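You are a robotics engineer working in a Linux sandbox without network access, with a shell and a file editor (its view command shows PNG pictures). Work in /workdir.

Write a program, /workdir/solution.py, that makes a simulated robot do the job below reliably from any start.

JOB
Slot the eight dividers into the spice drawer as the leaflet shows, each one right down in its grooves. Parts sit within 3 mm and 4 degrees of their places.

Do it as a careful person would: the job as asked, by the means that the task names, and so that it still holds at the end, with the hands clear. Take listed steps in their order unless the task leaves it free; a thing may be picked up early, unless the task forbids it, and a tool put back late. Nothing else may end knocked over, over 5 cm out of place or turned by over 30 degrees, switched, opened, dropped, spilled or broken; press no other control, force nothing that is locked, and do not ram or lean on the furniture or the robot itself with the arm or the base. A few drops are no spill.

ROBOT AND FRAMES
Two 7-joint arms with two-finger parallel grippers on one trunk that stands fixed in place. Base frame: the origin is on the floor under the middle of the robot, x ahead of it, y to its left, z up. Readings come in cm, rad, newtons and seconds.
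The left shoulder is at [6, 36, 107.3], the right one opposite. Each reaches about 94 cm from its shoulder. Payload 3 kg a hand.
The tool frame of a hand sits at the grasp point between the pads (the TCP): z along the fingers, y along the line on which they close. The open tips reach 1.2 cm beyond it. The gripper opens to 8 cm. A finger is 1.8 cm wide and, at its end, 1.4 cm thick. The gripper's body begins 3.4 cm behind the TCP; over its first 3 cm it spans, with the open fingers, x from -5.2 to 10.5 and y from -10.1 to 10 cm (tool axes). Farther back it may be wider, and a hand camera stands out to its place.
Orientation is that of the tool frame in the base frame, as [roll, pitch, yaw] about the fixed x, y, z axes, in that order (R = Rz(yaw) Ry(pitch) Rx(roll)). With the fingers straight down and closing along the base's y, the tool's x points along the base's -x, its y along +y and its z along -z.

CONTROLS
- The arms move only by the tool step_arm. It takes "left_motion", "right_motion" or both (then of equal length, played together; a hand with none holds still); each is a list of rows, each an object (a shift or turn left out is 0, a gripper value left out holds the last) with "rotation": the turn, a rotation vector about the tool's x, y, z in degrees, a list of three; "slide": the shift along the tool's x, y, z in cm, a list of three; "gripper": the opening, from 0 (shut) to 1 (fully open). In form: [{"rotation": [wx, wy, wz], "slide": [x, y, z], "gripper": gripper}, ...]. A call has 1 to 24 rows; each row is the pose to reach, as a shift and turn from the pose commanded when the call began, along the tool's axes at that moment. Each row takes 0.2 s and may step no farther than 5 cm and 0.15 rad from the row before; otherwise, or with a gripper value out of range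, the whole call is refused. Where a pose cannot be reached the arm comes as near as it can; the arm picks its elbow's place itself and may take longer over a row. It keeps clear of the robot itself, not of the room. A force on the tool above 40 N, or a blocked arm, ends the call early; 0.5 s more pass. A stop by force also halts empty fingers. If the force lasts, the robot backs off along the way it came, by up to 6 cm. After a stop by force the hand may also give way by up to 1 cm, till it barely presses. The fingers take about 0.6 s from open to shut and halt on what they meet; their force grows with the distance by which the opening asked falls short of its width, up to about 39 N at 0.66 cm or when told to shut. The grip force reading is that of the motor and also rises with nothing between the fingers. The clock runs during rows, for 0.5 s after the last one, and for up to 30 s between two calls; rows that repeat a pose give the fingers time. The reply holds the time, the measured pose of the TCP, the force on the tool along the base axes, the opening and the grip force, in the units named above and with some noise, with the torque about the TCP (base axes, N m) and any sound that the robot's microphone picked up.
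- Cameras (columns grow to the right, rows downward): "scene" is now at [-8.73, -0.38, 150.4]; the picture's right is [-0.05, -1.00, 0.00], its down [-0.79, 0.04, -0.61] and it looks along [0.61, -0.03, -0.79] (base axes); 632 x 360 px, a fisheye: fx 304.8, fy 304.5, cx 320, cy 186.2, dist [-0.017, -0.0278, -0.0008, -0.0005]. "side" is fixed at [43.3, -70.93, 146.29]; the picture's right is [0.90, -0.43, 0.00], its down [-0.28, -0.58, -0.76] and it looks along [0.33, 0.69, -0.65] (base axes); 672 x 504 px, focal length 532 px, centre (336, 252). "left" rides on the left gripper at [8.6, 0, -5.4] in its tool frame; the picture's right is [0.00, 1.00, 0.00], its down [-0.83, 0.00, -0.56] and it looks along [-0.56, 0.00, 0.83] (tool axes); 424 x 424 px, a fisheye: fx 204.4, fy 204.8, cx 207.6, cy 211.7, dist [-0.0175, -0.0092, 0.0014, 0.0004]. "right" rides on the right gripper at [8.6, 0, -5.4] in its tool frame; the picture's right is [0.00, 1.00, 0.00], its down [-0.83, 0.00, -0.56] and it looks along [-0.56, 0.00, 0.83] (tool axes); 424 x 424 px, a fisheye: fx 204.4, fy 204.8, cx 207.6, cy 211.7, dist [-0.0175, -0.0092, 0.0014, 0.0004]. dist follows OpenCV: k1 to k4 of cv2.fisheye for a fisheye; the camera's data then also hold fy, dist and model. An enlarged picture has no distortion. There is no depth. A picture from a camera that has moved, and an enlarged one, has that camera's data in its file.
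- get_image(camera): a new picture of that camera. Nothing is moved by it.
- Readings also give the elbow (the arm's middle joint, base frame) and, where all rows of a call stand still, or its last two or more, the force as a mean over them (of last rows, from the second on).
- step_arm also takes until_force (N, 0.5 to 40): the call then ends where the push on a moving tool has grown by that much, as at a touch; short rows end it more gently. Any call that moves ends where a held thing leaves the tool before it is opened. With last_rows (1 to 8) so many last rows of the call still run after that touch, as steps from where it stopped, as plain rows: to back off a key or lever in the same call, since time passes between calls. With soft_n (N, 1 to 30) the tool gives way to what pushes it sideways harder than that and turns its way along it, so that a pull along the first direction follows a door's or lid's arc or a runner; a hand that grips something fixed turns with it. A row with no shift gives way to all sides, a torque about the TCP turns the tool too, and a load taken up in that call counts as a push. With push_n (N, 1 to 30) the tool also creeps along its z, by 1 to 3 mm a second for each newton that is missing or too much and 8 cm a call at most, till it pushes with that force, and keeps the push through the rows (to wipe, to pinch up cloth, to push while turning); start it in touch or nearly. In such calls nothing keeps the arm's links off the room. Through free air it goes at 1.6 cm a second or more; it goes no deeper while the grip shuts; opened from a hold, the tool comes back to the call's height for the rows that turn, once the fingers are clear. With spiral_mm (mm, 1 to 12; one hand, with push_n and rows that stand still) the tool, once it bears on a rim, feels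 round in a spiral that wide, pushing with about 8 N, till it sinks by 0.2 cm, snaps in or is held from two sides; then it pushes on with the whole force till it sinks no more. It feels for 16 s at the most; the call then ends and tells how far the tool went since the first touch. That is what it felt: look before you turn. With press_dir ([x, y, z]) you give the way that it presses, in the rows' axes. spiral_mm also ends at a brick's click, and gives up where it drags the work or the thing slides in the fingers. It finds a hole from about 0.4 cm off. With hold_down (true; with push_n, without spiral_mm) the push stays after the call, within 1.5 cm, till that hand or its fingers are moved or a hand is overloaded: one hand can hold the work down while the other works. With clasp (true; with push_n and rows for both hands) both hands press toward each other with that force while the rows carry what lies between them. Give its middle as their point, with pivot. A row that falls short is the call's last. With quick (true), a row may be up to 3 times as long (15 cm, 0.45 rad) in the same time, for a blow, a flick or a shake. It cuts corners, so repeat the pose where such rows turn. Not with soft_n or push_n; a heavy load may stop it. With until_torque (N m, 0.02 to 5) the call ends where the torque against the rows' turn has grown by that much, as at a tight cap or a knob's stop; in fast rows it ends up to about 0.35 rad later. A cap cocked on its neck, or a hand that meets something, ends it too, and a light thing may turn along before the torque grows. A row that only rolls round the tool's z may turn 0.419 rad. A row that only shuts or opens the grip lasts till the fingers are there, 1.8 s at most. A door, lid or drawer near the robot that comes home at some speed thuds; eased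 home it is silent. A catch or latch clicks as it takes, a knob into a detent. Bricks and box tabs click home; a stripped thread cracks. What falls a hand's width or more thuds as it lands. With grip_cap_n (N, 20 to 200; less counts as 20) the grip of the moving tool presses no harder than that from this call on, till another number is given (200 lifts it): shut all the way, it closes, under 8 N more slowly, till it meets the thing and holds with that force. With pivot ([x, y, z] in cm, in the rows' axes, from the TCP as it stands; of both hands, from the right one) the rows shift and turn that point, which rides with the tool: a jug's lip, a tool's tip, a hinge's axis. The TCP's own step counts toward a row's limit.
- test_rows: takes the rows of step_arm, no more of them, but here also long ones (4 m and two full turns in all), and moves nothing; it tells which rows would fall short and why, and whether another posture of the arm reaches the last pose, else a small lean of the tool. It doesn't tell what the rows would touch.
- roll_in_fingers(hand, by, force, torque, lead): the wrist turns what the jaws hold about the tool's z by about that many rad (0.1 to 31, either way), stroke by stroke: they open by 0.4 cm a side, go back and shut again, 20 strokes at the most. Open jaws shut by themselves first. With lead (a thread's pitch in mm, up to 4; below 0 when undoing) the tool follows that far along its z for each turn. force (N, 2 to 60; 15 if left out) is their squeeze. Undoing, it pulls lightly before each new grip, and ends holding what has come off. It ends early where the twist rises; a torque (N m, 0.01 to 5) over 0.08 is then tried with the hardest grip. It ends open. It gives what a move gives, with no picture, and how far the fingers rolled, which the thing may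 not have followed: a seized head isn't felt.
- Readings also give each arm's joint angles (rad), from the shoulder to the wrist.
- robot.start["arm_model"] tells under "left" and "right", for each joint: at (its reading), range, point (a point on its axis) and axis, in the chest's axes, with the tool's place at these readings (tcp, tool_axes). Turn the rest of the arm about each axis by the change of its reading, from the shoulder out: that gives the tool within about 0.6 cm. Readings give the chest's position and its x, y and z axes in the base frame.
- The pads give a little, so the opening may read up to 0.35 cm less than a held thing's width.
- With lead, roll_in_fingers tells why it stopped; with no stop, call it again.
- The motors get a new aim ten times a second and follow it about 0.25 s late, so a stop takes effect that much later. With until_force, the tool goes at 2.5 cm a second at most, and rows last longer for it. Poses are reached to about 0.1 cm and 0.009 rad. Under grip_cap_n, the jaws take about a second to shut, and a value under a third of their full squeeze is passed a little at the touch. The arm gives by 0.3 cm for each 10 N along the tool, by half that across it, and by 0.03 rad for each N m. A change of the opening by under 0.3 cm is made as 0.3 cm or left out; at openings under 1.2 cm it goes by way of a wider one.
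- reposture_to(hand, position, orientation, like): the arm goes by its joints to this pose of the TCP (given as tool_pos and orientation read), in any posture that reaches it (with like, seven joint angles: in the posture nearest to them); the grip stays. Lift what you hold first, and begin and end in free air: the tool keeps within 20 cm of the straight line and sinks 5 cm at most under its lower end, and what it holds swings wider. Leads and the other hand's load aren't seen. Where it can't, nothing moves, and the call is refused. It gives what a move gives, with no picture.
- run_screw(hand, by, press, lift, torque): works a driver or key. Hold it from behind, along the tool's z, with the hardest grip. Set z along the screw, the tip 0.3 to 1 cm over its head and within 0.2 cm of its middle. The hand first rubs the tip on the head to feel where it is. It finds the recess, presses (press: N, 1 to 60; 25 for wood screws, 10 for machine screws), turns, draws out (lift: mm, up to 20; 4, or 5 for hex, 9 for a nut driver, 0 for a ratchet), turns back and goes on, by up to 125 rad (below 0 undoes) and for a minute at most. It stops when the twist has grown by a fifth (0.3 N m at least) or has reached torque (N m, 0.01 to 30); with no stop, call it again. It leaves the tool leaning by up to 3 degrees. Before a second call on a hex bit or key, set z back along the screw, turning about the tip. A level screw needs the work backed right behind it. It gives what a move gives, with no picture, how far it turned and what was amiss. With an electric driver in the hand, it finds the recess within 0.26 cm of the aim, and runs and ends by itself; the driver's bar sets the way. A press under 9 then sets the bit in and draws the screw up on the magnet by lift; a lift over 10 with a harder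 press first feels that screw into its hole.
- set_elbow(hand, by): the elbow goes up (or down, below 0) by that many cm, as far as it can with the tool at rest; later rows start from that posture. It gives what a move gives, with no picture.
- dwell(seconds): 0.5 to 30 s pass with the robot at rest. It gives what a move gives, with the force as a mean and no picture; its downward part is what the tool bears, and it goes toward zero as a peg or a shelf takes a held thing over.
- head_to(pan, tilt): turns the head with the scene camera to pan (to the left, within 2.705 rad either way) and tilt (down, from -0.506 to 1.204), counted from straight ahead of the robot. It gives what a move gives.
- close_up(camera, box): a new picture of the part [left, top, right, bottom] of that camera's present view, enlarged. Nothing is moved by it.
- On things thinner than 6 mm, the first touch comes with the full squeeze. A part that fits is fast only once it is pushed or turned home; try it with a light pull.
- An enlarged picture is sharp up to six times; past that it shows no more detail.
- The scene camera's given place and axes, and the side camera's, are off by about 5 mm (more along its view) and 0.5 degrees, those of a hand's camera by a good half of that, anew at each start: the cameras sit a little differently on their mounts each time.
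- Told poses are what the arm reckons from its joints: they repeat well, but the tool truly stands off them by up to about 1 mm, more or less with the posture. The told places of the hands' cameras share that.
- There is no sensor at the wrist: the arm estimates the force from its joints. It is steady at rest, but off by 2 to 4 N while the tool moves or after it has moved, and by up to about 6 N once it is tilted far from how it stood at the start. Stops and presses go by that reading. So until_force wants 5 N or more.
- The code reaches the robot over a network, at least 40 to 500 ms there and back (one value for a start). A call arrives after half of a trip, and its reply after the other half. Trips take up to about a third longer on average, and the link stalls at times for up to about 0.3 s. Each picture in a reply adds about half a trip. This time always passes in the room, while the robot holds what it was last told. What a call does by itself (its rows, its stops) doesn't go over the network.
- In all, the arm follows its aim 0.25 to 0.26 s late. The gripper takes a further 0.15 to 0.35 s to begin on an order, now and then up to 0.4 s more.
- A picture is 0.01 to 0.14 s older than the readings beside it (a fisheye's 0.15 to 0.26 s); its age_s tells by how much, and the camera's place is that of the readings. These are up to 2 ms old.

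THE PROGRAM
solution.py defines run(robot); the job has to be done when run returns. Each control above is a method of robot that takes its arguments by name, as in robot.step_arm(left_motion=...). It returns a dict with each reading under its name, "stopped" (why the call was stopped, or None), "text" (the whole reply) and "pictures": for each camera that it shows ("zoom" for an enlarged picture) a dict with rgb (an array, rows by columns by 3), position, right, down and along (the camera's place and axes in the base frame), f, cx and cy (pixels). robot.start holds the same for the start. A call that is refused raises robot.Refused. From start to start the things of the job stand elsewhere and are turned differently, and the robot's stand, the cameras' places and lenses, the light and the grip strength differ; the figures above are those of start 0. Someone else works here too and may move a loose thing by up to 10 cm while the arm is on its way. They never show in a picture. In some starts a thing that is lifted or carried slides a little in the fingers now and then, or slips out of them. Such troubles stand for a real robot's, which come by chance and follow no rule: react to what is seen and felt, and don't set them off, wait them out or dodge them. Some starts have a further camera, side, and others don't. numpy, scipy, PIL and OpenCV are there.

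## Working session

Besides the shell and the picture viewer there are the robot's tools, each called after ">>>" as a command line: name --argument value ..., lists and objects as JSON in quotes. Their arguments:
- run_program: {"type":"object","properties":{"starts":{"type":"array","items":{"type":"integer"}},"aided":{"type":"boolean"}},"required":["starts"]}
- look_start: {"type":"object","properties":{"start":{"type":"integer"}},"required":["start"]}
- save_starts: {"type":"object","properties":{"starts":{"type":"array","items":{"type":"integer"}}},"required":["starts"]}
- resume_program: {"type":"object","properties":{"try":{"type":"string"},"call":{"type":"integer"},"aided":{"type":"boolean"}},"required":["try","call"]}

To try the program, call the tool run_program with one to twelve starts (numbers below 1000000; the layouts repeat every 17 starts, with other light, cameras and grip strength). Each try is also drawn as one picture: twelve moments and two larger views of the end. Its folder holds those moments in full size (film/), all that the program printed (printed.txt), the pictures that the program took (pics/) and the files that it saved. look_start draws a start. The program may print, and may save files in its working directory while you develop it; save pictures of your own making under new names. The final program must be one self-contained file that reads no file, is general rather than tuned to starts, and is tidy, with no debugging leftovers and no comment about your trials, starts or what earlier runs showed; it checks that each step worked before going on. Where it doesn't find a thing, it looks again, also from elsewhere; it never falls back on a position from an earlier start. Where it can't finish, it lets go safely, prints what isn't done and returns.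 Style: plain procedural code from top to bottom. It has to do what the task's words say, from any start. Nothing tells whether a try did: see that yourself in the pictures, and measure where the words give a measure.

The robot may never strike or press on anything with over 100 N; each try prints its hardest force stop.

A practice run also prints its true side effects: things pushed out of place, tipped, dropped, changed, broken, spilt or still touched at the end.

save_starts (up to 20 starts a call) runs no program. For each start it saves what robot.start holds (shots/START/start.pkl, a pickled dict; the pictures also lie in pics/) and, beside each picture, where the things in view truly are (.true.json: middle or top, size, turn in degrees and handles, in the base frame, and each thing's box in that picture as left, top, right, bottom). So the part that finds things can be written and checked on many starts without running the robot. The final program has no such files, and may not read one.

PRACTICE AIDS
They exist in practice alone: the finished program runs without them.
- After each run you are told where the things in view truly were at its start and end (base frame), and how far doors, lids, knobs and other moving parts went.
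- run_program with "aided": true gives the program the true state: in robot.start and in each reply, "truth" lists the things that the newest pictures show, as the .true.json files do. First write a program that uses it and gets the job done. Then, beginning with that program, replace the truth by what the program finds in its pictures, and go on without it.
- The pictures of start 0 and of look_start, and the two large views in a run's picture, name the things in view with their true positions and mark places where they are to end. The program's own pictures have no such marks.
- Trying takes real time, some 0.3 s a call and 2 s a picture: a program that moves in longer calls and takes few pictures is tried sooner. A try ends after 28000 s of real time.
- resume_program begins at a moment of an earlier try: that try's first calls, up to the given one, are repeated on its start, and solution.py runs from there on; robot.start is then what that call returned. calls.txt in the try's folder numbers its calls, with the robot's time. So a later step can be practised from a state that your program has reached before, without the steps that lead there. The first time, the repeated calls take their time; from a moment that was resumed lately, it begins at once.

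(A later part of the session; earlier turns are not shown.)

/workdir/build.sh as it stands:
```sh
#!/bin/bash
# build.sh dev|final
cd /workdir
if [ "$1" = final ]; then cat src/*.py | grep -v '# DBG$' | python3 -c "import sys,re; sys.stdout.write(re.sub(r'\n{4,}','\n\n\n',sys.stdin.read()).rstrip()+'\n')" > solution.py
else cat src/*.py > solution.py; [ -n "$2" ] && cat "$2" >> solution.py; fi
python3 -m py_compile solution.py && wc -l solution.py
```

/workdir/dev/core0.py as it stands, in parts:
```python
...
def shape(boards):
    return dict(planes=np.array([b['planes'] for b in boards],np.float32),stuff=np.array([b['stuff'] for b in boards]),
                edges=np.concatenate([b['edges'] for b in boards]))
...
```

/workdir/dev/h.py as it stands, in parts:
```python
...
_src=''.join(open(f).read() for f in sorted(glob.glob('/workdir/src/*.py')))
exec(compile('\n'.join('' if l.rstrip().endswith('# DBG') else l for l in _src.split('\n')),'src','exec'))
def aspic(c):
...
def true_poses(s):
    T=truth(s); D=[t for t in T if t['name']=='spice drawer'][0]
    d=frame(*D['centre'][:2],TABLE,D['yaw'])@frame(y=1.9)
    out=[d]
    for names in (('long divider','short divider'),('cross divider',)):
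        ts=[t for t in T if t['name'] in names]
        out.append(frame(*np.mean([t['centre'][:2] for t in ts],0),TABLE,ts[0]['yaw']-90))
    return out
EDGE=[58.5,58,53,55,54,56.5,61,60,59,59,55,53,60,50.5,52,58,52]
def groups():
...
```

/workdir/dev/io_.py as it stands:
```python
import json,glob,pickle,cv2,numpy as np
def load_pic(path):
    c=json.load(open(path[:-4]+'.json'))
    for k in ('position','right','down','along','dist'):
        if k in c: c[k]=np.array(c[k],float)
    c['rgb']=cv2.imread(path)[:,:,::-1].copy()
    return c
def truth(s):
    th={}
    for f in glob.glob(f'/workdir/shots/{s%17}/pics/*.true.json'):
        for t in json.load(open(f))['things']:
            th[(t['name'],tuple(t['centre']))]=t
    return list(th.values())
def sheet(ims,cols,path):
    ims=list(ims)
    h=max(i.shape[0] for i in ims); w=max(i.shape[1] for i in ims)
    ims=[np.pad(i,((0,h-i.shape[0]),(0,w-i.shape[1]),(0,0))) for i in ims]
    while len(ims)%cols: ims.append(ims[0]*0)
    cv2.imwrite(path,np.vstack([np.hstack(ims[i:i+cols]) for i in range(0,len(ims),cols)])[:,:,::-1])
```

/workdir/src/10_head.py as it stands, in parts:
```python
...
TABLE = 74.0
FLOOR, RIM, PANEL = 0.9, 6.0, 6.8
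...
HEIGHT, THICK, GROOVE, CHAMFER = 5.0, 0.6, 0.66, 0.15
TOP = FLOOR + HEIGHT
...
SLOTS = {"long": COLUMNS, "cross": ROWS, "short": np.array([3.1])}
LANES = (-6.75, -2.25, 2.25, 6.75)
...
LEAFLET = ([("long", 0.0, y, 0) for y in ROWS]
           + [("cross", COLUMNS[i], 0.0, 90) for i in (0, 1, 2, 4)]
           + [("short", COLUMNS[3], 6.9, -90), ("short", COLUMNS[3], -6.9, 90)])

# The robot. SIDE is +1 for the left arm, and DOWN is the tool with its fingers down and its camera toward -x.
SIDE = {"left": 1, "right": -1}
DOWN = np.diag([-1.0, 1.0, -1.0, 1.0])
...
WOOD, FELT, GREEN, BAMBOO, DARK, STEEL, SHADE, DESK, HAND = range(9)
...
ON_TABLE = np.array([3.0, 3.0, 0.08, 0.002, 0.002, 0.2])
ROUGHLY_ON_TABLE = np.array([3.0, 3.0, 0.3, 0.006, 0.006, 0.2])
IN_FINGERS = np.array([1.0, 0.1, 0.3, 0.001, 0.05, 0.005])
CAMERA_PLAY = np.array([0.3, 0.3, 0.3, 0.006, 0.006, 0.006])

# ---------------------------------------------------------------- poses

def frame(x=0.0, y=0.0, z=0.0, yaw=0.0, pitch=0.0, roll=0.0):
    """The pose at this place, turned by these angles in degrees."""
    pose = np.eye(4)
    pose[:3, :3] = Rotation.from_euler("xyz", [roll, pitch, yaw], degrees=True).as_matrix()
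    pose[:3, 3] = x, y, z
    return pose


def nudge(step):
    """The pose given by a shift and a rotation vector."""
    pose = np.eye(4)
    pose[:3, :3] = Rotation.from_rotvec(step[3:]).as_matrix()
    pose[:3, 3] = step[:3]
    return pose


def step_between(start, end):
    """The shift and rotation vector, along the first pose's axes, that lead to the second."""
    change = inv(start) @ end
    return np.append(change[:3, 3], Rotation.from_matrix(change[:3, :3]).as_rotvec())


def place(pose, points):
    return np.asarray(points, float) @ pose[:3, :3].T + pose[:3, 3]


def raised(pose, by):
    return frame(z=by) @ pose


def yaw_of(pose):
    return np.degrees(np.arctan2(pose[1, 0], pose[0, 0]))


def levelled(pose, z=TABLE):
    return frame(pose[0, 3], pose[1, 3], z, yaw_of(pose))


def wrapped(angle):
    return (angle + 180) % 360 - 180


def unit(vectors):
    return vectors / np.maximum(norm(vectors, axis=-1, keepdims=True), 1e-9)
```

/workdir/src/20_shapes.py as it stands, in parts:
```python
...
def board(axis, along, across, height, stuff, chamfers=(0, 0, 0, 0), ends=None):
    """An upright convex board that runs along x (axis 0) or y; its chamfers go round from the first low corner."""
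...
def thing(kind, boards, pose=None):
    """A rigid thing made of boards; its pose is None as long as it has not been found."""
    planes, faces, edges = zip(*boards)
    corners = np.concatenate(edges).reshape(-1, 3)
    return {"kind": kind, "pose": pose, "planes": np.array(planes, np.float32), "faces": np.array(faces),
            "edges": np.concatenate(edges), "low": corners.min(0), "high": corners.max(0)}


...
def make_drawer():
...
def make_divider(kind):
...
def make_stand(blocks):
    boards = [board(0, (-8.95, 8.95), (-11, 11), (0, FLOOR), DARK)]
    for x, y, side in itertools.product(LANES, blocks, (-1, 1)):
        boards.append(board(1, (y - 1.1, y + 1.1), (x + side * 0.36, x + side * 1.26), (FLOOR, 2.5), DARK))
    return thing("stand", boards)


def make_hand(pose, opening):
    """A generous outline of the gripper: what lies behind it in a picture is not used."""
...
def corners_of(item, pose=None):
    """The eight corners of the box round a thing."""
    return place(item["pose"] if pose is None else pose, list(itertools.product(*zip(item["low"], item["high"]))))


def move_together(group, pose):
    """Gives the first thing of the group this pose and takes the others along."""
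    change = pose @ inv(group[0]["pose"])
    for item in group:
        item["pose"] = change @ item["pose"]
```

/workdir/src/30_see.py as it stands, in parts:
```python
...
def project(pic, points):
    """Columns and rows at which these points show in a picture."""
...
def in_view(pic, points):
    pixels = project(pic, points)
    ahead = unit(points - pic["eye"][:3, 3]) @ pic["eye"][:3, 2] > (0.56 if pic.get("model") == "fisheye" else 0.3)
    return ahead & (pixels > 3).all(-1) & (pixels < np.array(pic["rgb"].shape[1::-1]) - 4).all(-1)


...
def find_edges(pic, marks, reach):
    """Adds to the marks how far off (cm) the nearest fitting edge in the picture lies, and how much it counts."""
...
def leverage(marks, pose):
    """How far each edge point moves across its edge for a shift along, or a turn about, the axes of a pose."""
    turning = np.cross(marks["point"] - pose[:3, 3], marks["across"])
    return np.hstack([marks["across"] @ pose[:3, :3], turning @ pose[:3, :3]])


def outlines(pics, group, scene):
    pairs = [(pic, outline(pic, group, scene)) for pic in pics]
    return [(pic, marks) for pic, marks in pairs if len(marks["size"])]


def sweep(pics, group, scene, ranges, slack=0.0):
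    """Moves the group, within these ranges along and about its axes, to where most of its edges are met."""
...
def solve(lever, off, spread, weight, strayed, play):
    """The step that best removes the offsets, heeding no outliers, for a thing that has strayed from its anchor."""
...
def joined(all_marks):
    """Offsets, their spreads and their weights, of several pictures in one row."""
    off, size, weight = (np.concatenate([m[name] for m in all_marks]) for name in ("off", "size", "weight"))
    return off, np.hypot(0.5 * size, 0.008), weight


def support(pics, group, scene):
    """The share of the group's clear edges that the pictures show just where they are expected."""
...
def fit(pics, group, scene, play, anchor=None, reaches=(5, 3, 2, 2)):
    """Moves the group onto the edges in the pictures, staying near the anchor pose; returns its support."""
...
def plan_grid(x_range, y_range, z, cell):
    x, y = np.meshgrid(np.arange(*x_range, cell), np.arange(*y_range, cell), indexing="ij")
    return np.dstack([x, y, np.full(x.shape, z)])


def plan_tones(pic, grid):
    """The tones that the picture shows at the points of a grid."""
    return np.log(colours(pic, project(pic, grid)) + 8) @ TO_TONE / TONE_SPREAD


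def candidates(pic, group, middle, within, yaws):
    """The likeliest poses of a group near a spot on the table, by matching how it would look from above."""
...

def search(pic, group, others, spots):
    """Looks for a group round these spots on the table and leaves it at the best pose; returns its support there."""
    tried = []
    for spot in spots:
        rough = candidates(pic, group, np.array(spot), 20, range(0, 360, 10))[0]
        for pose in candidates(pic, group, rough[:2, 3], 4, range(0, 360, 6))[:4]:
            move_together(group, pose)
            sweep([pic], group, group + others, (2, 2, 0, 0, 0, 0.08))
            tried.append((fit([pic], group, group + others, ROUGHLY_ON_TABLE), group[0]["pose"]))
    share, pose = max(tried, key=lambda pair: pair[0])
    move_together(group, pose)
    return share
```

```bash
cd /workdir; python3 - <<'E'
s=open('/workdir/src/30_see.py').read()
i=s.index('def search')
s=s[:i]+'''def search(pic, group, others, spots, within):
    """Looks for a group round these spots, apart from the others, and leaves it at the best pose; returns its support."""
    found = [candidates(pic, group, np.array(spot), within, range(0, 360, 10))[0] for spot in spots]
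    _, rough = max(found, key=lambda pair: pair[0] - any(norm((pair[1] - o["pose"])[:2, 3]) < 8 for o in others))
    tried = []
    for score, pose in candidates(pic, group, rough[:2, 3], 4, range(0, 360, 6))[:4]:
        move_together(group, pose)
        sweep([pic], group, group + others, (2, 2, 0, 0, 0, 0.08))
        tried.append((fit([pic], group, group + others, ROUGHLY_ON_TABLE), score, group[0]["pose"]))
    share, _, pose = max(tried, key=lambda trial: trial[0] + trial[1])
    move_together(group, pose)
    return share


def table_edge(pic, before):
    """Where along x the table's front edge runs: the strongest step from the floor's tone to a warmer one."""
    x, y = pic["eye"][:2, 3]
    grid = plan_grid((x - 16, before), (y - 15, y + 15), TABLE, 0.25)
    tones = np.where(in_view(pic, grid)[..., None], plan_tones(pic, grid), np.nan)
    slope = gaussian_filter1d(tones, 2, axis=0, order=1, mode="nearest")
    step = np.median(np.nan_to_num(slope[..., 1]), axis=1)
    return grid[step.argmax(), 0, 0], step.max()


'''
open('/workdir/src/30_see.py','w').write(s)
E
cat > src/40_robot.py <<'E'
# ---------------------------------------------------------------- the robot

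class Trouble(Exception):
    """A step did not go as planned."""


def pose_in(reading, hand):
    roll, pitch, yaw = np.degrees(reading[hand + "_orientation"])
    return frame(*reading[hand + "_tool_pos"], yaw, pitch, roll)


def tool(job, hand):
    return pose_in(job["now"], hand)


def opening(job, hand):
    return job["now"][hand + "_gripper_width"]


def twist(job, hand, poses):
    """The tool's heading in degrees, and how far that lies from the middle of the range of the last joint."""
    out = poses[..., :2, 3] - job["shoulder"][hand][:2]
    middle = np.degrees(np.arctan2(out[..., 1], out[..., 0])) - 45 * SIDE[hand]
    off = wrapped(np.degrees(np.arctan2(-poses[..., 0, 1], poses[..., 1, 1])) - middle)
    return middle + off, off


def margin(job, hand, poses):
    """How much nearer than its utmost reach the arm has these tool poses, in cm."""
    back = poses[..., :3, 3] - 20.7 * poses[..., :3, 2] - job["shoulder"][hand]
    along = (back * poses[..., :3, 2]).sum(-1)
    spare = 71.9 - np.hypot(along, np.sqrt((back ** 2).sum(-1) - along ** 2) - 8.8)
    return np.minimum(spare, (156 - abs(twist(job, hand, poses)[1])) / 3)


def rows_to(job, hand, goal, pace):
    """Rows along the straight way to a pose, eased at both ends and turning the way that the wrist allows."""
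    start = tool(job, hand)
    turn = twist(job, hand, goal)[0] - twist(job, hand, start)[0]
    rest = step_between(start, frame(yaw=-turn) @ goal)[3:]
    shift = goal[:3, 3] - start[:3, 3]
    count = int(np.ceil(1.5 * max(norm(shift) / pace, (abs(np.radians(turn)) + norm(rest)) / 0.14, 0.1)))
    rows = []
    for t in np.arange(1, min(count, 22) + 1) / count:
        t = t * t * (3 - 2 * t)
        pose = frame(yaw=t * turn) @ start @ nudge(np.append([0, 0, 0], t * rest))
        pose[:3, 3] = start[:3, 3] + t * shift
        step = step_between(start, pose)
        rows.append({"slide": step[:3].tolist(), "rotation": np.degrees(step[3:]).tolist()})
    return rows, count <= 22


def move(job, hand, goal, pace=4.8, grip=None, rest=0, **limits):
    """Takes the tool to a pose, at most so many cm a row; tells whether it went all the way without a stop."""
    for _ in range(5):
        rows, last = rows_to(job, hand, goal, pace)
        rows += rows[-1:] * (rest * last)
        if grip is not None:
            rows[0] = dict(rows[0], gripper=grip)
        job["now"] = job["robot"].step_arm(**{hand + "_motion": rows}, **limits)
        log('  move', hand, say(goal @ DOWN), 'err', np.round(step_between(goal, tool(job, hand)) * [1, 1, 1, 100, 100, 100], 2), job['now'][hand + '_force'], job['now'][hand + '_moment'], opening(job, hand), job['now'][hand + '_finger_force'], job['now']['stopped'], job['now']['text'][-200:] if 'thud' in job['now']['text'] or 'sound' in job['now']['text'] else '')  # DBG
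        if job["now"]["stopped"] or last:
            break
    return not job["now"]["stopped"]


def go(job, hand, goal, **how):
    """A move through free air, which must arrive."""
    free = move(job, hand, goal, **how)
    off = step_between(goal, tool(job, hand))
    if not free or norm(off[:3]) > 1 or norm(off[3:]) > 0.05:
        raise Trouble(f"the {hand} hand did not get where it was sent")


def settle(job, hand, goal):
    """Corrects the tool's pose until its readings agree closely with the goal."""
    for _ in range(4):
        off = step_between(goal, tool(job, hand))
        if norm(off[:2]) < 0.04 and abs(off[2]) < 0.08 and norm(off[3:]) < 0.0035:
            break
        go(job, hand, goal)


def set_grip(job, hand, width):
    job["now"] = job["robot"].step_arm(**{hand + "_motion": [{"gripper": width / 8}]})
    log('  grip', hand, opening(job, hand), job['now'][hand + '_finger_force'], job['now'][hand + '_force'], job['now']['stopped'])  # DBG


def park(job, hand):
    """Takes a hand up and aside, out of the head's sight line and of the other arm's way."""
    here, aside = tool(job, hand), frame(52, 46 * SIDE[hand], 108) @ DOWN
    if norm(here[:3, 3] - aside[:3, 3]) > 2:
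        if here[2, 3] < TABLE + 14:
            go(job, hand, raised(here, TABLE + 16 - here[2, 3]))
        go(job, hand, aside)


def picture(job, camera, within=None, points=None):
    """A new picture: the camera's whole view, or the part of an earlier one round these points, enlarged."""
    if within is None:
        pic = dict(job["robot"].get_image(camera=camera)["pictures"][camera])
    else:
        pixels, size = project(within, points), np.array(within["rgb"].shape[1::-1])
        half = np.clip(np.ptp(pixels, axis=0) / 2, size[0] / 12, size / 2)
        middle = np.clip((pixels.min(0) + pixels.max(0)) / 2, half, size - half)
        box = np.append(middle - half, middle + half).astype(int).tolist()
        pic = dict(job["robot"].close_up(camera=camera, box=box)["pictures"]["zoom"])
    pic["rgb"], pic["eye"] = np.asarray(pic["rgb"], np.float32), np.eye(4)
    pic["eye"][:3] = np.column_stack([pic[name] for name in ("right", "down", "along", "position")])
    pic["hands"] = [make_hand(tool(job, hand), opening(job, hand)) for hand in SIDE]
    if camera in SIDE:
        pic["tool"] = tool(job, camera)
        pic["eye"] = pic["tool"] @ job["mount"][camera] @ inv(pic["tool"]) @ pic["eye"]
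    keep(pic)  # DBG
    return pic


E
cat > src/50_plan.py <<'E'
# ---------------------------------------------------------------- planning

def seat(drawer_pose, slot):
    """The pose of the divider that stands right down in this place of the leaflet."""
    _, x, y, heading = slot
    return drawer_pose @ frame(x, y, TOP, heading)


def seats(drawer_pose, slot):
    """The ways round in which a divider fits its place."""
    return [seat(drawer_pose, slot) @ frame(yaw=turn) for turn in ((0,) if slot[0] == "short" else (0, 180))]


def grips(kind):
    """Tool poses on a divider's top edge that leave the fingers room in the drawer, and how awkward each is."""
    poses, costs = [], []
    for (back, cost), heading, lean in itertools.product(HOLDS[kind], (0, 180), (0, 7, -7, 14, -14)):
        pose = frame(yaw=heading) @ frame(-back, 0, -BITE, pitch=-lean) @ DOWN
        if min(abs(pose[0, 3] - SLOTS[kind])) > 1.5:
            poses.append(pose)
            costs.append(cost + abs(lean) / 7)
    return np.array(poses), np.array(costs)


def ease_of(job, hand, poses):
    """How well the arm reaches these poses and the places right above them."""
    spare = np.minimum(margin(job, hand, poses), margin(job, hand, raised(poses, 10)))
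    return np.where(spare < 0.7, spare - 100, np.minimum(spare, 5) * 2)


def best_ways(job, part, slot, drawer_poses):
    """For each pose of the drawer: the ease of the best way to take a divider to its place, and all the ways."""
    poses, costs = grips(part["kind"])
    ways, ease = [], []
    for hand in SIDE:
        taking = ease_of(job, hand, part["pose"] @ poses)
        for goal in seats(np.eye(4), slot):
            ease.append(np.minimum(taking, ease_of(job, hand, drawer_poses[:, None] @ (goal @ poses))) - costs)
            ways += [(hand, grip, goal) for grip in poses]
    ease = np.hstack(ease)
    return ease.max(1), [ways[i] for i in ease.argmax(1)]


def gap(item, poses, others):
    """The least distance, seen from above, between a thing at each of these poses and the other things."""
    own = poses[:, None, :2, :3] @ corners_of(item, np.eye(4))[..., None]
    own = own[..., 0] + poses[:, None, :2, 3]
    least = np.full(len(poses), np.inf)
    for other in others:
        axes = np.concatenate([poses[:, :2, :2], np.broadcast_to(other["pose"][:2, :2], (len(poses), 2, 2))], axis=2)
        mine, theirs = own @ axes, corners_of(other)[:, :2] @ axes
        apart = np.maximum(mine.min(1) - theirs.max(1), theirs.min(1) - mine.max(1))
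        least = np.minimum(least, apart.max(1))
    return least


def standing(job):
    """All that is known to stand on the table beside the drawer."""
    return [item for group in job["stands"] for item in group]


def drawer_spot(job, slots):
    """The pose to which the drawer can be slid and at which these places are easiest to reach."""
    drawer = job["drawer"][0]
    start = levelled(drawer["pose"])
    shifts = np.array(list(itertools.product(np.arange(-24, 1, 1.5), range(-10, 11, 2), range(-30, 31, 5))))
    clear, rear = min(gap(drawer, start[None], standing(job))[0], 1.2) - 0.01, corners_of(drawer, start)[:, 0].max()
    for share in (1, 0.25, 0.5, 0.75, 1):
        poses = np.array([frame(x, y) @ start @ frame(yaw=turn) for x, y, turn in share * shifts])
        ahead = poses[:, 0] @ np.column_stack([corners_of(drawer, np.eye(4)), np.ones(8)]).T
        rests = poses[:, 0] @ np.array([[x, y, 0, 1] for x in (-12, 12) for y in (-10, 10)]).T
        fine = (gap(drawer, poses, standing(job)) >= clear) & (ahead.max(1) <= rear + 0.01)
        fine &= (rests.min(1) >= job["edge"]) | ~shifts.any(1)
        shifts, poses = shifts[fine], poses[fine]
    ease = []
    for slot in slots:
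        parts = [item for item in standing(job) if item["kind"] == slot[0]]
        ease.append(np.max([best_ways(job, part, slot, poses)[0] for part in parts], axis=0))
    merit = np.min(ease, axis=0) + np.mean(ease, axis=0) - abs(shifts) @ [0.03, 0.06, 0.04]
    log('spot', shifts[merit.argmax()], np.round(np.array(ease)[:, merit.argmax()], 1), len(shifts))  # DBG
    return poses[merit.argmax()]


def wall_grip(job, goal):
    """The hand, and its pose on a wall of the drawer, with which the drawer is best slid to a pose."""
    walls = [(x, -12.6, 0, 2.8) for x in (-14.2, -8.4, 8.4, 14.2)]
    walls += [(x, 11.8, 0, 1.2) for x in (-14.2, -8.4, -2.8, 2.8, 8.4, 14.2)]
    walls += [(x, y, 90, 1.2) for x in (-17.2, 17.2) for y in (-7.6, 0, 7.6)]
    ends, options = np.array([levelled(job["drawer"][0]["pose"]), goal]), []
    for hand, (x, y, heading, width), turn, lean in itertools.product(SIDE, walls, (0, 180), (0, 8, -8)):
        grip = frame(x, y, RIM - 0.5, heading + turn) @ frame(pitch=-lean) @ DOWN
        fingers = thing("fingers", [board(0, (-1, 1), (-width / 2 - 3, width / 2 + 3), (0, 1), HAND)])
        if gap(fingers, ends @ grip, standing(job)).min() > 0.3 and np.ptp(twist(job, hand, ends @ grip)[0]) < 120:
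            ease = ease_of(job, hand, ends @ grip).min() - abs(lean) / 4 - 0.3 * np.hypot(x, y + 2) + 0.5 * width
            options.append((ease, hand, grip, width))
    ease, hand, grip, width = max(options, key=lambda option: option[0], default=(-100, None, None, None))
    if ease < -50:
        raise Trouble("the drawer is out of reach")
    return hand, grip, width


E
python3 - <<'E'
s=open('/workdir/src/10_head.py').read()
s=s.replace('''# The robot. SIDE''','''# Where a divider may be held, counted from its middle toward the hand's camera, with the drawback of each spot,
# and how far under its top edge the grasp point lies.
HOLDS = {"long": ((2.8, 0), (8.4, 0.5), (-2.8, 0.5), (14, 5)), "cross": ((2.2, 0), (5.7, 0.5), (7.5, 1.2), (9.5, 2.5)),
         "short": ((0, 0), (2.6, 1))}
BITE = 0.9

# The robot. SIDE''')
s=s.replace('''

# ---------------------------------------------------------------- poses
''','''import pickle  # DBG
LOG, KEPT = open('log.txt', 'w'), []  # DBG
def log(*a): print(*a, file=LOG, flush=True)  # DBG
def say(p): return '(%.2f %.2f %.2f | %.2f %.2f %.2f)' % (*p[:3, 3], *Rotation.from_matrix(p[:3, :3]).as_euler('xyz', degrees=True)[::-1])  # DBG
def keep(pic): KEPT.append(pic); pic['n'] = len(KEPT) - 1  # DBG
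def note(name, **what):  # DBG
    light = lambda p: {k: (v.astype(np.uint8) if k == 'rgb' else v) for k, v in p.items()}  # DBG
    what['pics'] = [light(p) for p in what.get('pics', [])]  # DBG
    pickle.dump(what, open('n%03d_%s.pkl' % (len(KEPT), name), 'wb'))  # DBG


# ---------------------------------------------------------------- poses
''')
open('/workdir/src/10_head.py','w').write(s)
s=open('/workdir/dev/h.py').read()
s=s.replace("exec(compile(","log=print\nexec(compile(")
open('/workdir/dev/h.py','w').write(s)
E
cat > dev/t6.py <<'E'
from h import *
import h
for s in range(17):
    G=groups()
    for g,T in zip(G,true_poses(s)): move_together(g,T)
    job={'drawer':G[0],'stands':G[1:],'edge':EDGE[s],'shoulder':{'left':np.array([6,36,107.3]),'right':np.array([6,-36,107.3])}}
    t=time.time(); P=drawer_spot(job,LEAFLET); D=G[0][0]['pose']
    hand,grip,w=wall_grip(job,P)
    line=f"{s:2d} {time.time()-t:.1f}s d=({P[0,3]-D[0,3]:.0f},{P[1,3]-D[1,3]:.0f},{wrapped(yaw_of(P)-yaw_of(D)):.0f}) {hand[0]}({grip[0,3]:.0f},{grip[1,3]:.0f})"
    for slot in LEAFLET:
        parts=[i for i in standing(job) if i['kind']==slot[0]]
        r=[best_ways(job,p,slot,P[None]) for p in parts]
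        k=int(np.argmax([x[0][0] for x in r])); e=r[k][0][0]; hand,grip,goal=r[k][1][0]
        line+=f" | {e:.0f} {hand[0]} {abs(grip[0,3]):.1f} {np.degrees(np.arcsin(grip[2,0])):.0f} m{margin(job,hand,P@goal@grip):.0f} w{min(x[0][0] for x in r):.0f}"
    print(line,flush=True)
E
python3 dev/t6.py
```

```text
 0 0.5s d=(-12,-2,5) l(-8,-13) | 10 l 2.8 0 m14 w10 | 10 l 2.8 0 m7 w10 | 8 r 5.7 -7 m5 w8 | 10 r 5.7 0 m7 w10 | 10 r 2.2 0 m8 w10 | 10 r 2.2 0 m9 w10 | 8 l 0.0 14 m5 w8 | 9 l 0.0 7 m11 w8
 1 0.3s d=(-12,-2,5) l(-8,-13) | 10 l 2.8 0 m15 w10 | 10 l 2.8 0 m8 w10 | 8 r 7.5 -7 m6 w8 | 10 r 5.7 0 m6 w10 | 10 r 2.2 0 m7 w10 | 10 r 2.2 0 m8 w10 | 8 l 0.0 14 m5 w8 | 9 l 0.0 0 m13 w9
 2 0.3s d=(-9,-4,0) l(-3,12) | 10 l 2.8 0 m13 w10 | 10 l 2.8 0 m20 w10 | 10 r 5.7 0 m19 w10 | 10 r 5.7 0 m16 w10 | 10 r 5.7 0 m13 w10 | 10 r 5.7 0 m5 w10 | 10 l 0.0 0 m16 w10 | 10 l 0.0 0 m11 w10
 3 0.4s d=(-12,0,0) l(-8,-13) | 10 l 2.8 0 m19 w10 | 10 l 2.8 0 m12 w10 | 9 r 5.7 0 m5 w9 | 10 r 2.2 0 m6 w10 | 10 r 2.2 0 m9 w10 | 10 r 2.2 0 m15 w10 | 10 l 0.0 0 m6 w10 | 10 l 0.0 0 m17 w10
 4 0.6s d=(-9,0,0) l(-8,-13) | 10 l 8.4 0 m18 w10 | 10 l 8.4 0 m12 w10 | 10 r 5.7 0 m6 w8 | 10 r 2.2 0 m7 w8 | 10 r 2.2 0 m6 w8 | 10 r 2.2 0 m10 w8 | 8 l 0.0 14 m6 w7 | 8 l 0.0 14 m10 w7
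 5 0.3s d=(-10,-2,5) l(-8,-13) | 10 l 2.8 0 m16 w10 | 10 l 2.8 0 m10 w10 | 9 r 5.7 0 m5 w9 | 10 r 2.2 0 m6 w9 | 10 r 2.2 0 m5 w9 | 10 r 2.2 0 m10 w9 | 9 l 0.0 7 m5 w9 | 10 l 0.0 0 m14 w10
 6 0.4s d=(-15,2,-10) l(-8,-13) | 10 l 2.8 0 m12 w10 | 10 l 2.8 0 m5 w10 | 8 r 5.7 -14 m5 w8 | 10 r 5.7 0 m5 w10 | 10 r 2.2 0 m6 w10 | 10 r 2.2 0 m11 w10 | 4 l 0.0 14 m3 w4 | 10 l 0.0 0 m11 w10
 7 0.7s d=(-10,0,-10) l(-8,-13) | 10 l 2.8 0 m14 w10 | 10 l 2.8 0 m7 w10 | 6 r 7.5 -14 m5 w6 | 9 r 7.5 0 m5 w9 | 10 r 5.7 0 m7 w10 | 10 r 2.2 0 m6 w10 | 7 l 0.0 -14 m5 w7 | 10 l 0.0 0 m13 w10
 8 0.3s d=(-6,-2,0) l(-8,-13) | 10 l 2.8 0 m14 w10 | 10 l 2.8 0 m8 w10 | 7 r 5.7 -14 m5 w7 | 10 r 5.7 0 m5 w10 | 10 r 2.2 0 m6 w10 | 10 r 2.2 0 m11 w10 | 8 l 0.0 14 m5 w8 | 10 l 0.0 0 m13 w10
 9 0.7s d=(-10,0,10) l(-8,-13) | 10 l 2.8 0 m15 w10 | 10 l 2.8 0 m8 w10 | 8 r 7.5 -7 m5 w8 | 10 r 5.7 0 m6 w10 | 10 r 2.2 0 m6 w10 | 10 r 2.2 0 m8 w10 | 8 l 0.0 -14 m6 w8 | 10 l 0.0 0 m14 w10
10 0.7s d=(-14,0,-5) l(-8,-13) | 10 l 2.8 0 m17 w10 | 10 l 2.8 0 m10 w10 | 10 r 5.7 0 m6 w10 | 10 r 5.7 0 m9 w10 | 10 r 5.7 0 m13 w10 | 10 r 5.7 0 m9 w10 | 9 l 0.0 7 m6 w9 | 10 l 0.0 0 m15 w9
11 0.7s d=(-12,2,0) l(-8,-13) | 10 l 2.8 0 m16 w10 | 10 l 2.8 0 m9 w10 | 10 r 2.2 0 m6 w10 | 10 r 2.2 0 m6 w10 | 10 r 2.2 0 m10 w10 | 10 r 2.2 0 m16 w10 | 9 l 0.0 7 m5 w9 | 10 l 0.0 0 m15 w10
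12 0.3s d=(-9,0,10) l(-8,-13) | 10 l 2.8 0 m14 w10 | 10 l 2.8 0 m7 w10 | 5 r 9.5 -14 m5 w5 | 7 r 5.7 -14 m5 w7 | 9 r 7.5 0 m5 w9 | 10 r 2.2 0 m5 w10 | 6 l 0.0 14 m4 w6 | 9 l 0.0 7 m10 w8
13 0.7s d=(-15,0,0) l(-8,-13) | 10 l 2.8 0 m20 w10 | 10 l 2.8 0 m13 w10 | 10 r 2.2 0 m5 w10 | 10 r 2.2 0 m6 w10 | 10 r 2.2 0 m10 w10 | 10 r 2.2 0 m17 w10 | 10 l 0.0 0 m7 w10 | 10 l 0.0 0 m19 w10
14 0.7s d=(-15,0,0) l(-8,-13) | 10 l 2.8 0 m19 w10 | 10 l 2.8 0 m12 w10 | 10 r 2.2 0 m7 w10 | 10 r 2.2 0 m10 w10 | 10 r 2.2 0 m13 w10 | 10 r 2.2 0 m17 w10 | 10 l 0.0 0 m5 w10 | 10 l 0.0 0 m16 w10
15 0.6s d=(-8,0,-30) l(8,-13) | 10 l 8.4 0 m10 w10 | 10 l 8.4 0 m8 w10 | 7 r 7.5 -14 m5 w7 | 10 r 5.7 0 m6 w10 | 10 r 2.2 0 m9 w10 | 10 r 2.2 0 m16 w10 | 8 l 0.0 -7 m5 w8 | 10 l 0.0 0 m7 w9
16 0.4s d=(-14,0,0) l(-8,-13) | 10 l 2.8 0 m20 w10 | 10 l 2.8 0 m13 w10 | 10 r 5.7 0 m5 w10 | 10 r 2.2 0 m7 w10 | 10 r 2.2 0 m10 w10 | 10 r 2.2 0 m17 w10 | 9 l 0.0 7 m8 w9 | 9 l 0.0 7 m16 w9
```

```bash
cd /workdir; sed -i 's/np.minimum(spare, 5) \* 2/np.minimum(spare, 2.5) * 2 + np.minimum(spare, 5) \/ 2/' src/50_plan.py
cat > src/60_job.py <<'E'
# ---------------------------------------------------------------- finding the things

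def begin(robot):
    """All that the program keeps track of."""
    start, stands = robot.start, []
    for kinds, blocks in ((("long", "short") * 2, (-8.2, -2.2, 2.2, 8.2)), (("cross",) * 4, (-7, 7))):
        parts = [dict(make_divider(kind), pose=frame(x, 0, TOP, -90)) for kind, x in zip(kinds, LANES)]
        stands.append([dict(make_stand(blocks), pose=np.eye(4))] + parts)
    chest = np.array(start["chest position"]), np.array(start["chest axes"])
    return {"robot": robot, "now": start, "drawer": [dict(make_drawer(), pose=np.eye(4))], "stands": stands,
            "held": None, "mount": {hand: np.eye(4) for hand in SIDE},
            "shoulder": {hand: chest[0] + start["arm_model"][hand]["point"][0] @ chest[1] for hand in SIDE}}


def everything(job):
    return job["drawer"] + standing(job) + ([job["held"]["part"]] if job["held"] else [])


def survey(job, first=False):
    """Finds the drawer and the stands with the head's camera: anywhere at first, later round their last places."""
    for hand in SIDE:
        park(job, hand)
    job["now"] = job["robot"].head_to(pan=0, tilt=0.62)
    job["now"] = job["robot"].dwell(seconds=0.5)
    whole = picture(job, "scene")
    pic = picture(job, "scene", whole, np.array([[x, y, TABLE + 3] for x in (55, 108) for y in (-62, 62)]))
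    found = []
    for group in [job["drawer"]] + job["stands"]:
        spots = [group[0]["pose"][:2, 3]] if not first else [(78, -33), (78, 33)] if found else [(78, 0)]
        share = search(pic, group, found, spots, 22 if first else 14)
        log('survey', group[0]['kind'], say(group[0]['pose']), round(share, 2))  # DBG
        found += group
    note('survey', pics=[pic], scene=everything(job))  # DBG


def locate(job, pics, group, rough=False):
    """Measures where a group that stands on the table is, from the pictures of a hand."""
    before = group[0]["pose"]
    share = 0 if rough else fit(pics, group, everything(job), ON_TABLE, levelled(before))
    if share < 0.6:
        move_together(group, levelled(before))
        sweep(pics, group, everything(job), (4, 4, 0, 0, 0, 0.1), 0.3)
        sweep(pics, group, everything(job), (1, 1, 0, 0, 0, 0.04), 0.1)
        share = fit(pics, group, everything(job), ROUGHLY_ON_TABLE if rough else ON_TABLE, reaches=(6, 4, 3, 2, 2))
    log('locate', group[0]['kind'], say(group[0]['pose']), round(share, 2), np.round(step_between(before, group[0]['pose']) * [1, 1, 1, 100, 100, 100], 2))  # DBG
    note('locate', pics=pics, scene=everything(job), group=group)  # DBG
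    return share


def over(job, hand, point, height, heading):
    """The upright tool pose at this height over the table that is as near to a point as the arm likes."""
    out = point[:2] - job["shoulder"][hand][:2]
    return frame(*(job["shoulder"][hand][:2] + unit(out) * min(norm(out), 73)), TABLE + height, heading) @ DOWN


def calibrate(job, hand):
    """Measures how the hand's camera sits on its mount, from views of the drawer from several sides."""
    drawer, pics, lens = job["drawer"], [], frame(8.6, 0, -5.4)
    for height, heading in ((21, 0), (15, -55), (15, -110)):
        go(job, hand, over(job, hand, drawer[0]["pose"][:3, 3], height, heading * SIDE[hand]), rest=2)
        pics.append(picture(job, hand))
        if len(pics) == 1:
            locate(job, pics, drawer, rough=True)
    anchor, play = levelled(drawer[0]["pose"]), np.append(ON_TABLE, CAMERA_PLAY)
    for reach in (9, 6, 4, 3, 2, 2):
        seen = [(pic, find_edges(pic, marks, reach)) for pic, marks in outlines(pics, drawer, everything(job))]
        pose, mount = drawer[0]["pose"], job["mount"][hand]
        lever = np.vstack([np.hstack([leverage(m, pose), -leverage(m, pic["tool"] @ mount @ lens)]) for pic, m in seen])
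        strayed = np.append(step_between(anchor, pose), step_between(lens, mount @ lens))
        step = solve(lever, *joined([marks for _, marks in seen]), strayed, play)
        move_together(drawer, pose @ nudge(step[:6]))
        job["mount"][hand] = mount @ lens @ nudge(step[6:]) @ inv(lens)
        for pic in pics:
            pic["eye"] = pic["tool"] @ job["mount"][hand] @ inv(pic["tool"] @ mount) @ pic["eye"]
    log('calibrate', hand, np.round(step_between(lens, job['mount'][hand] @ lens) * [1, 1, 1, 100, 100, 100], 2), say(drawer[0]['pose']), [round(support([p], drawer, everything(job)), 2) for p in pics])  # DBG
    note('calibrate', pics=pics, scene=everything(job), group=drawer)  # DBG
    job["edge"], strength = table_edge(pics[0], corners_of(drawer[0])[:, 0].min() + 3)
    log('edge', job['edge'], strength)  # DBG


def look_over(job, hand, group):
    """Measures a stand from above."""
    go(job, hand, over(job, hand, group[0]["pose"][:3, 3], 19, 0), rest=2)
    locate(job, [picture(job, hand)], group, rough=True)


# ---------------------------------------------------------------- handling

def slide_drawer(job, goal):
    """Takes the drawer by a wall and slides it over the table to a pose."""
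    drawer = job["drawer"]
    hand, grip, width = wall_grip(job, goal)
    use(job, hand)
    go(job, hand, raised(drawer[0]["pose"] @ grip, 9), grip=(width + 2.4) / 8, rest=2)
    locate(job, [picture(job, hand)], drawer)
    go(job, hand, raised(drawer[0]["pose"] @ grip, 3))
    go(job, hand, drawer[0]["pose"] @ grip, pace=1.5, until_force=8)
    set_grip(job, hand, 0)
    grip = inv(drawer[0]["pose"]) @ tool(job, hand)
    move(job, hand, levelled(goal, drawer[0]["pose"][2, 3]) @ grip, pace=1, until_force=20)
    move_together(drawer, levelled(tool(job, hand) @ inv(grip)))
    set_grip(job, hand, width + 2)
    go(job, hand, raised(tool(job, hand), 10), rest=2)
    locate(job, [picture(job, hand)], drawer)


def use(job, hand):
    """Clears the other arm out of this one's way."""
    park(job, "left" if hand == "right" else "right")


def take(job, hand, part, grip):
    """Lifts a divider out of its stand."""
    group = next(group for group in job["stands"] if any(item is part for item in group))
    use(job, hand)
    go(job, hand, raised(part["pose"] @ grip, 8), grip=0.35, rest=2)
    pics = [picture(job, hand)]
    locate(job, pics, group)
    before = part['pose']  # DBG
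    share = fit(pics, [part], everything(job), IN_LANE)
    log('part', part['kind'], round(share, 2), np.round(step_between(before, part['pose']) * [1, 1, 1, 100, 100, 100], 2))  # DBG
    go(job, hand, raised(part["pose"] @ grip, 2.6))
    go(job, hand, part["pose"] @ grip, pace=1, until_force=8)
    settle(job, hand, part["pose"] @ grip)
    set_grip(job, hand, 0)
    if abs(opening(job, hand) - THICK) > 0.25:
        raise Trouble("the fingers did not close on the divider")
    held = step_between(grip, inv(part["pose"]) @ tool(job, hand)) * [1, 0, 1, 0, 1, 0]
    group[:] = [item for item in group if item is not part]
    job["held"] = {"hand": hand, "part": part, "grip": grip @ nudge(held)}
    go(job, hand, raised(tool(job, hand), 9), pace=2.5)


def look_at_work(job):
    """Measures the drawer, and how the divider sits in the fingers, in the same pictures."""
    hand, part, grip = job["held"]["hand"], job["held"]["part"], job["held"]["grip"]
    part["pose"] = tool(job, hand) @ inv(grip)
    whole = picture(job, hand)
    pics = [whole] + [picture(job, hand, whole, place(tool(job, hand), [[a, -2, 0], [b, 2, 0]])) for a, b in ((-3, 4.5), (4, 10))]
    locate(job, pics, job["drawer"])
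    before = part['pose']  # DBG
    share = fit(pics, [part], everything(job), IN_FINGERS)
    log('held', part['kind'], round(share, 2), np.round(step_between(before, part['pose']) * [1, 1, 1, 100, 100, 100], 2), 'in drawer', say(inv(job['drawer'][0]['pose']) @ part['pose']))  # DBG
    note('held', pics=pics, scene=everything(job), group=[part], before=before)  # DBG
    job["held"]["grip"] = inv(part["pose"]) @ tool(job, hand)


def insert(job, goal):
    """Carries the held divider over its grooves and lowers it to the drawer's floor."""
    hand, part, drawer = job["held"]["hand"], job["held"]["part"], job["drawer"][0]

    def aim(height):
        return drawer["pose"] @ raised(goal, height) @ job["held"]["grip"]

    here = tool(job, hand)
    go(job, hand, frame(min(0, 72 - (here @ inv(job["held"]["grip"]))[0, 3])) @ here, pace=3.5)
    go(job, hand, aim(9), pace=3.5)
    go(job, hand, aim(6.6), pace=1.5, rest=2)
    look_at_work(job)
    go(job, hand, aim(5.6), pace=1)
    settle(job, hand, aim(5.6))
    go(job, hand, tool(job, hand), rest=1)
    look_at_work(job)
    settle(job, hand, aim(5.6))
    move(job, hand, aim(3.8), pace=0.5, until_force=6, rest=2)
    look_at_work(job)
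    move(job, hand, aim(-0.3), pace=0.5, until_force=8, rest=2)
    log('down', say(inv(drawer['pose']) @ tool(job, hand) @ inv(job['held']['grip'])))  # DBG
    set_grip(job, hand, 1.8)
    job["held"], part["pose"] = None, drawer["pose"] @ goal
    job["drawer"].append(part)
    go(job, hand, raised(tool(job, hand), 9), pace=3, rest=2)
    pics = [picture(job, hand)]
    locate(job, pics, job["drawer"])
    log('seated', round(support(pics, [part], everything(job)), 2))  # DBG


def run(robot):
    job = begin(robot)
    survey(job, first=True)
    for hand in ("right", "left"):
        use(job, hand)
        look_over(job, hand, max(job["stands"], key=lambda group: group[0]["pose"][1, 3] * SIDE[hand]))
        calibrate(job, hand)
    home = job["drawer"][0]["pose"]
    slide_drawer(job, drawer_spot(job, LEAFLET))
    for slot in LEAFLET:
        log('=====', slot, job['now']['time'])  # DBG
        options = [(best_ways(job, part, slot, job["drawer"][0]["pose"][None]), part)
                   for part in standing(job) if part["kind"] == slot[0]]
        (_, [(hand, grip, goal)]), part = max(options, key=lambda option: option[0][0][0])
        take(job, hand, part, grip)
        insert(job, goal)
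    slide_drawer(job, home)
    for hand in SIDE:
        park(job, hand)
E
sed -i 's/^IN_FINGERS = /IN_LANE = np.array([0.5, 0.05, 0.03, 0.01, 0.002, 0.005])\nIN_FINGERS = /' src/10_head.py
./build.sh dev
```

```text
842 solution.py
```

>>> run_program --starts '[3]'

```text
start 3: the program ran to its end; ended at 403 s after 328 calls; force stops 0; side effects: none; picture: runs/008_start3/film.png
truly, at the start (base frame, cm): spice drawer middle [75.1, 6.3, 77.4], turned -90.0 degrees; long divider middle [78.2, 47.9, 77.4], turned -11.0 degrees; long divider middle [76.5, 39.1, 77.4], turned -11.0 degrees; cross divider middle [75.9, -20.1, 77.4], turned -10.0 degrees; cross divider middle [75.2, -24.6, 77.4], turned -10.0 degrees; cross divider middle [74.4, -29.0, 77.4], turned -10.0 degrees; cross divider middle [73.7, -33.4, 77.4], turned -10.0 degrees; short divider middle [77.4, 43.5, 77.4], turned -11.0 degrees; short divider middle [75.7, 34.7, 77.4], turned -11.0 degrees; strip stand middle [74.8, -26.8, 75.2], turned -100.0 degrees
truly, at the end (base frame, cm): spice drawer middle [74.8, 6.1, 77.4], turned -91.0 degrees; long divider middle [72.9, 6.1, 77.3], turned -91.0 degrees; long divider middle [80.5, 6.0, 77.3], turned -91.0 degrees; cross divider middle [76.5, -5.2, 77.3], turned -1.0 degrees; cross divider middle [76.7, 6.0, 77.3], turned -1.0 degrees; cross divider middle [76.8, 11.7, 77.3], turned -1.0 degrees; cross divider middle [76.9, 17.3, 77.3], turned -1.0 degrees; short divider middle [83.5, 0.3, 77.3], turned -1.0 degrees; short divider middle [69.7, 0.6, 77.3], turned 180.0 degrees; strip stand middle [76.9, 41.3, 75.2], turned -101.0 degrees; strip stand middle [74.7, -27.3, 75.2], turned -100.0 degrees
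```

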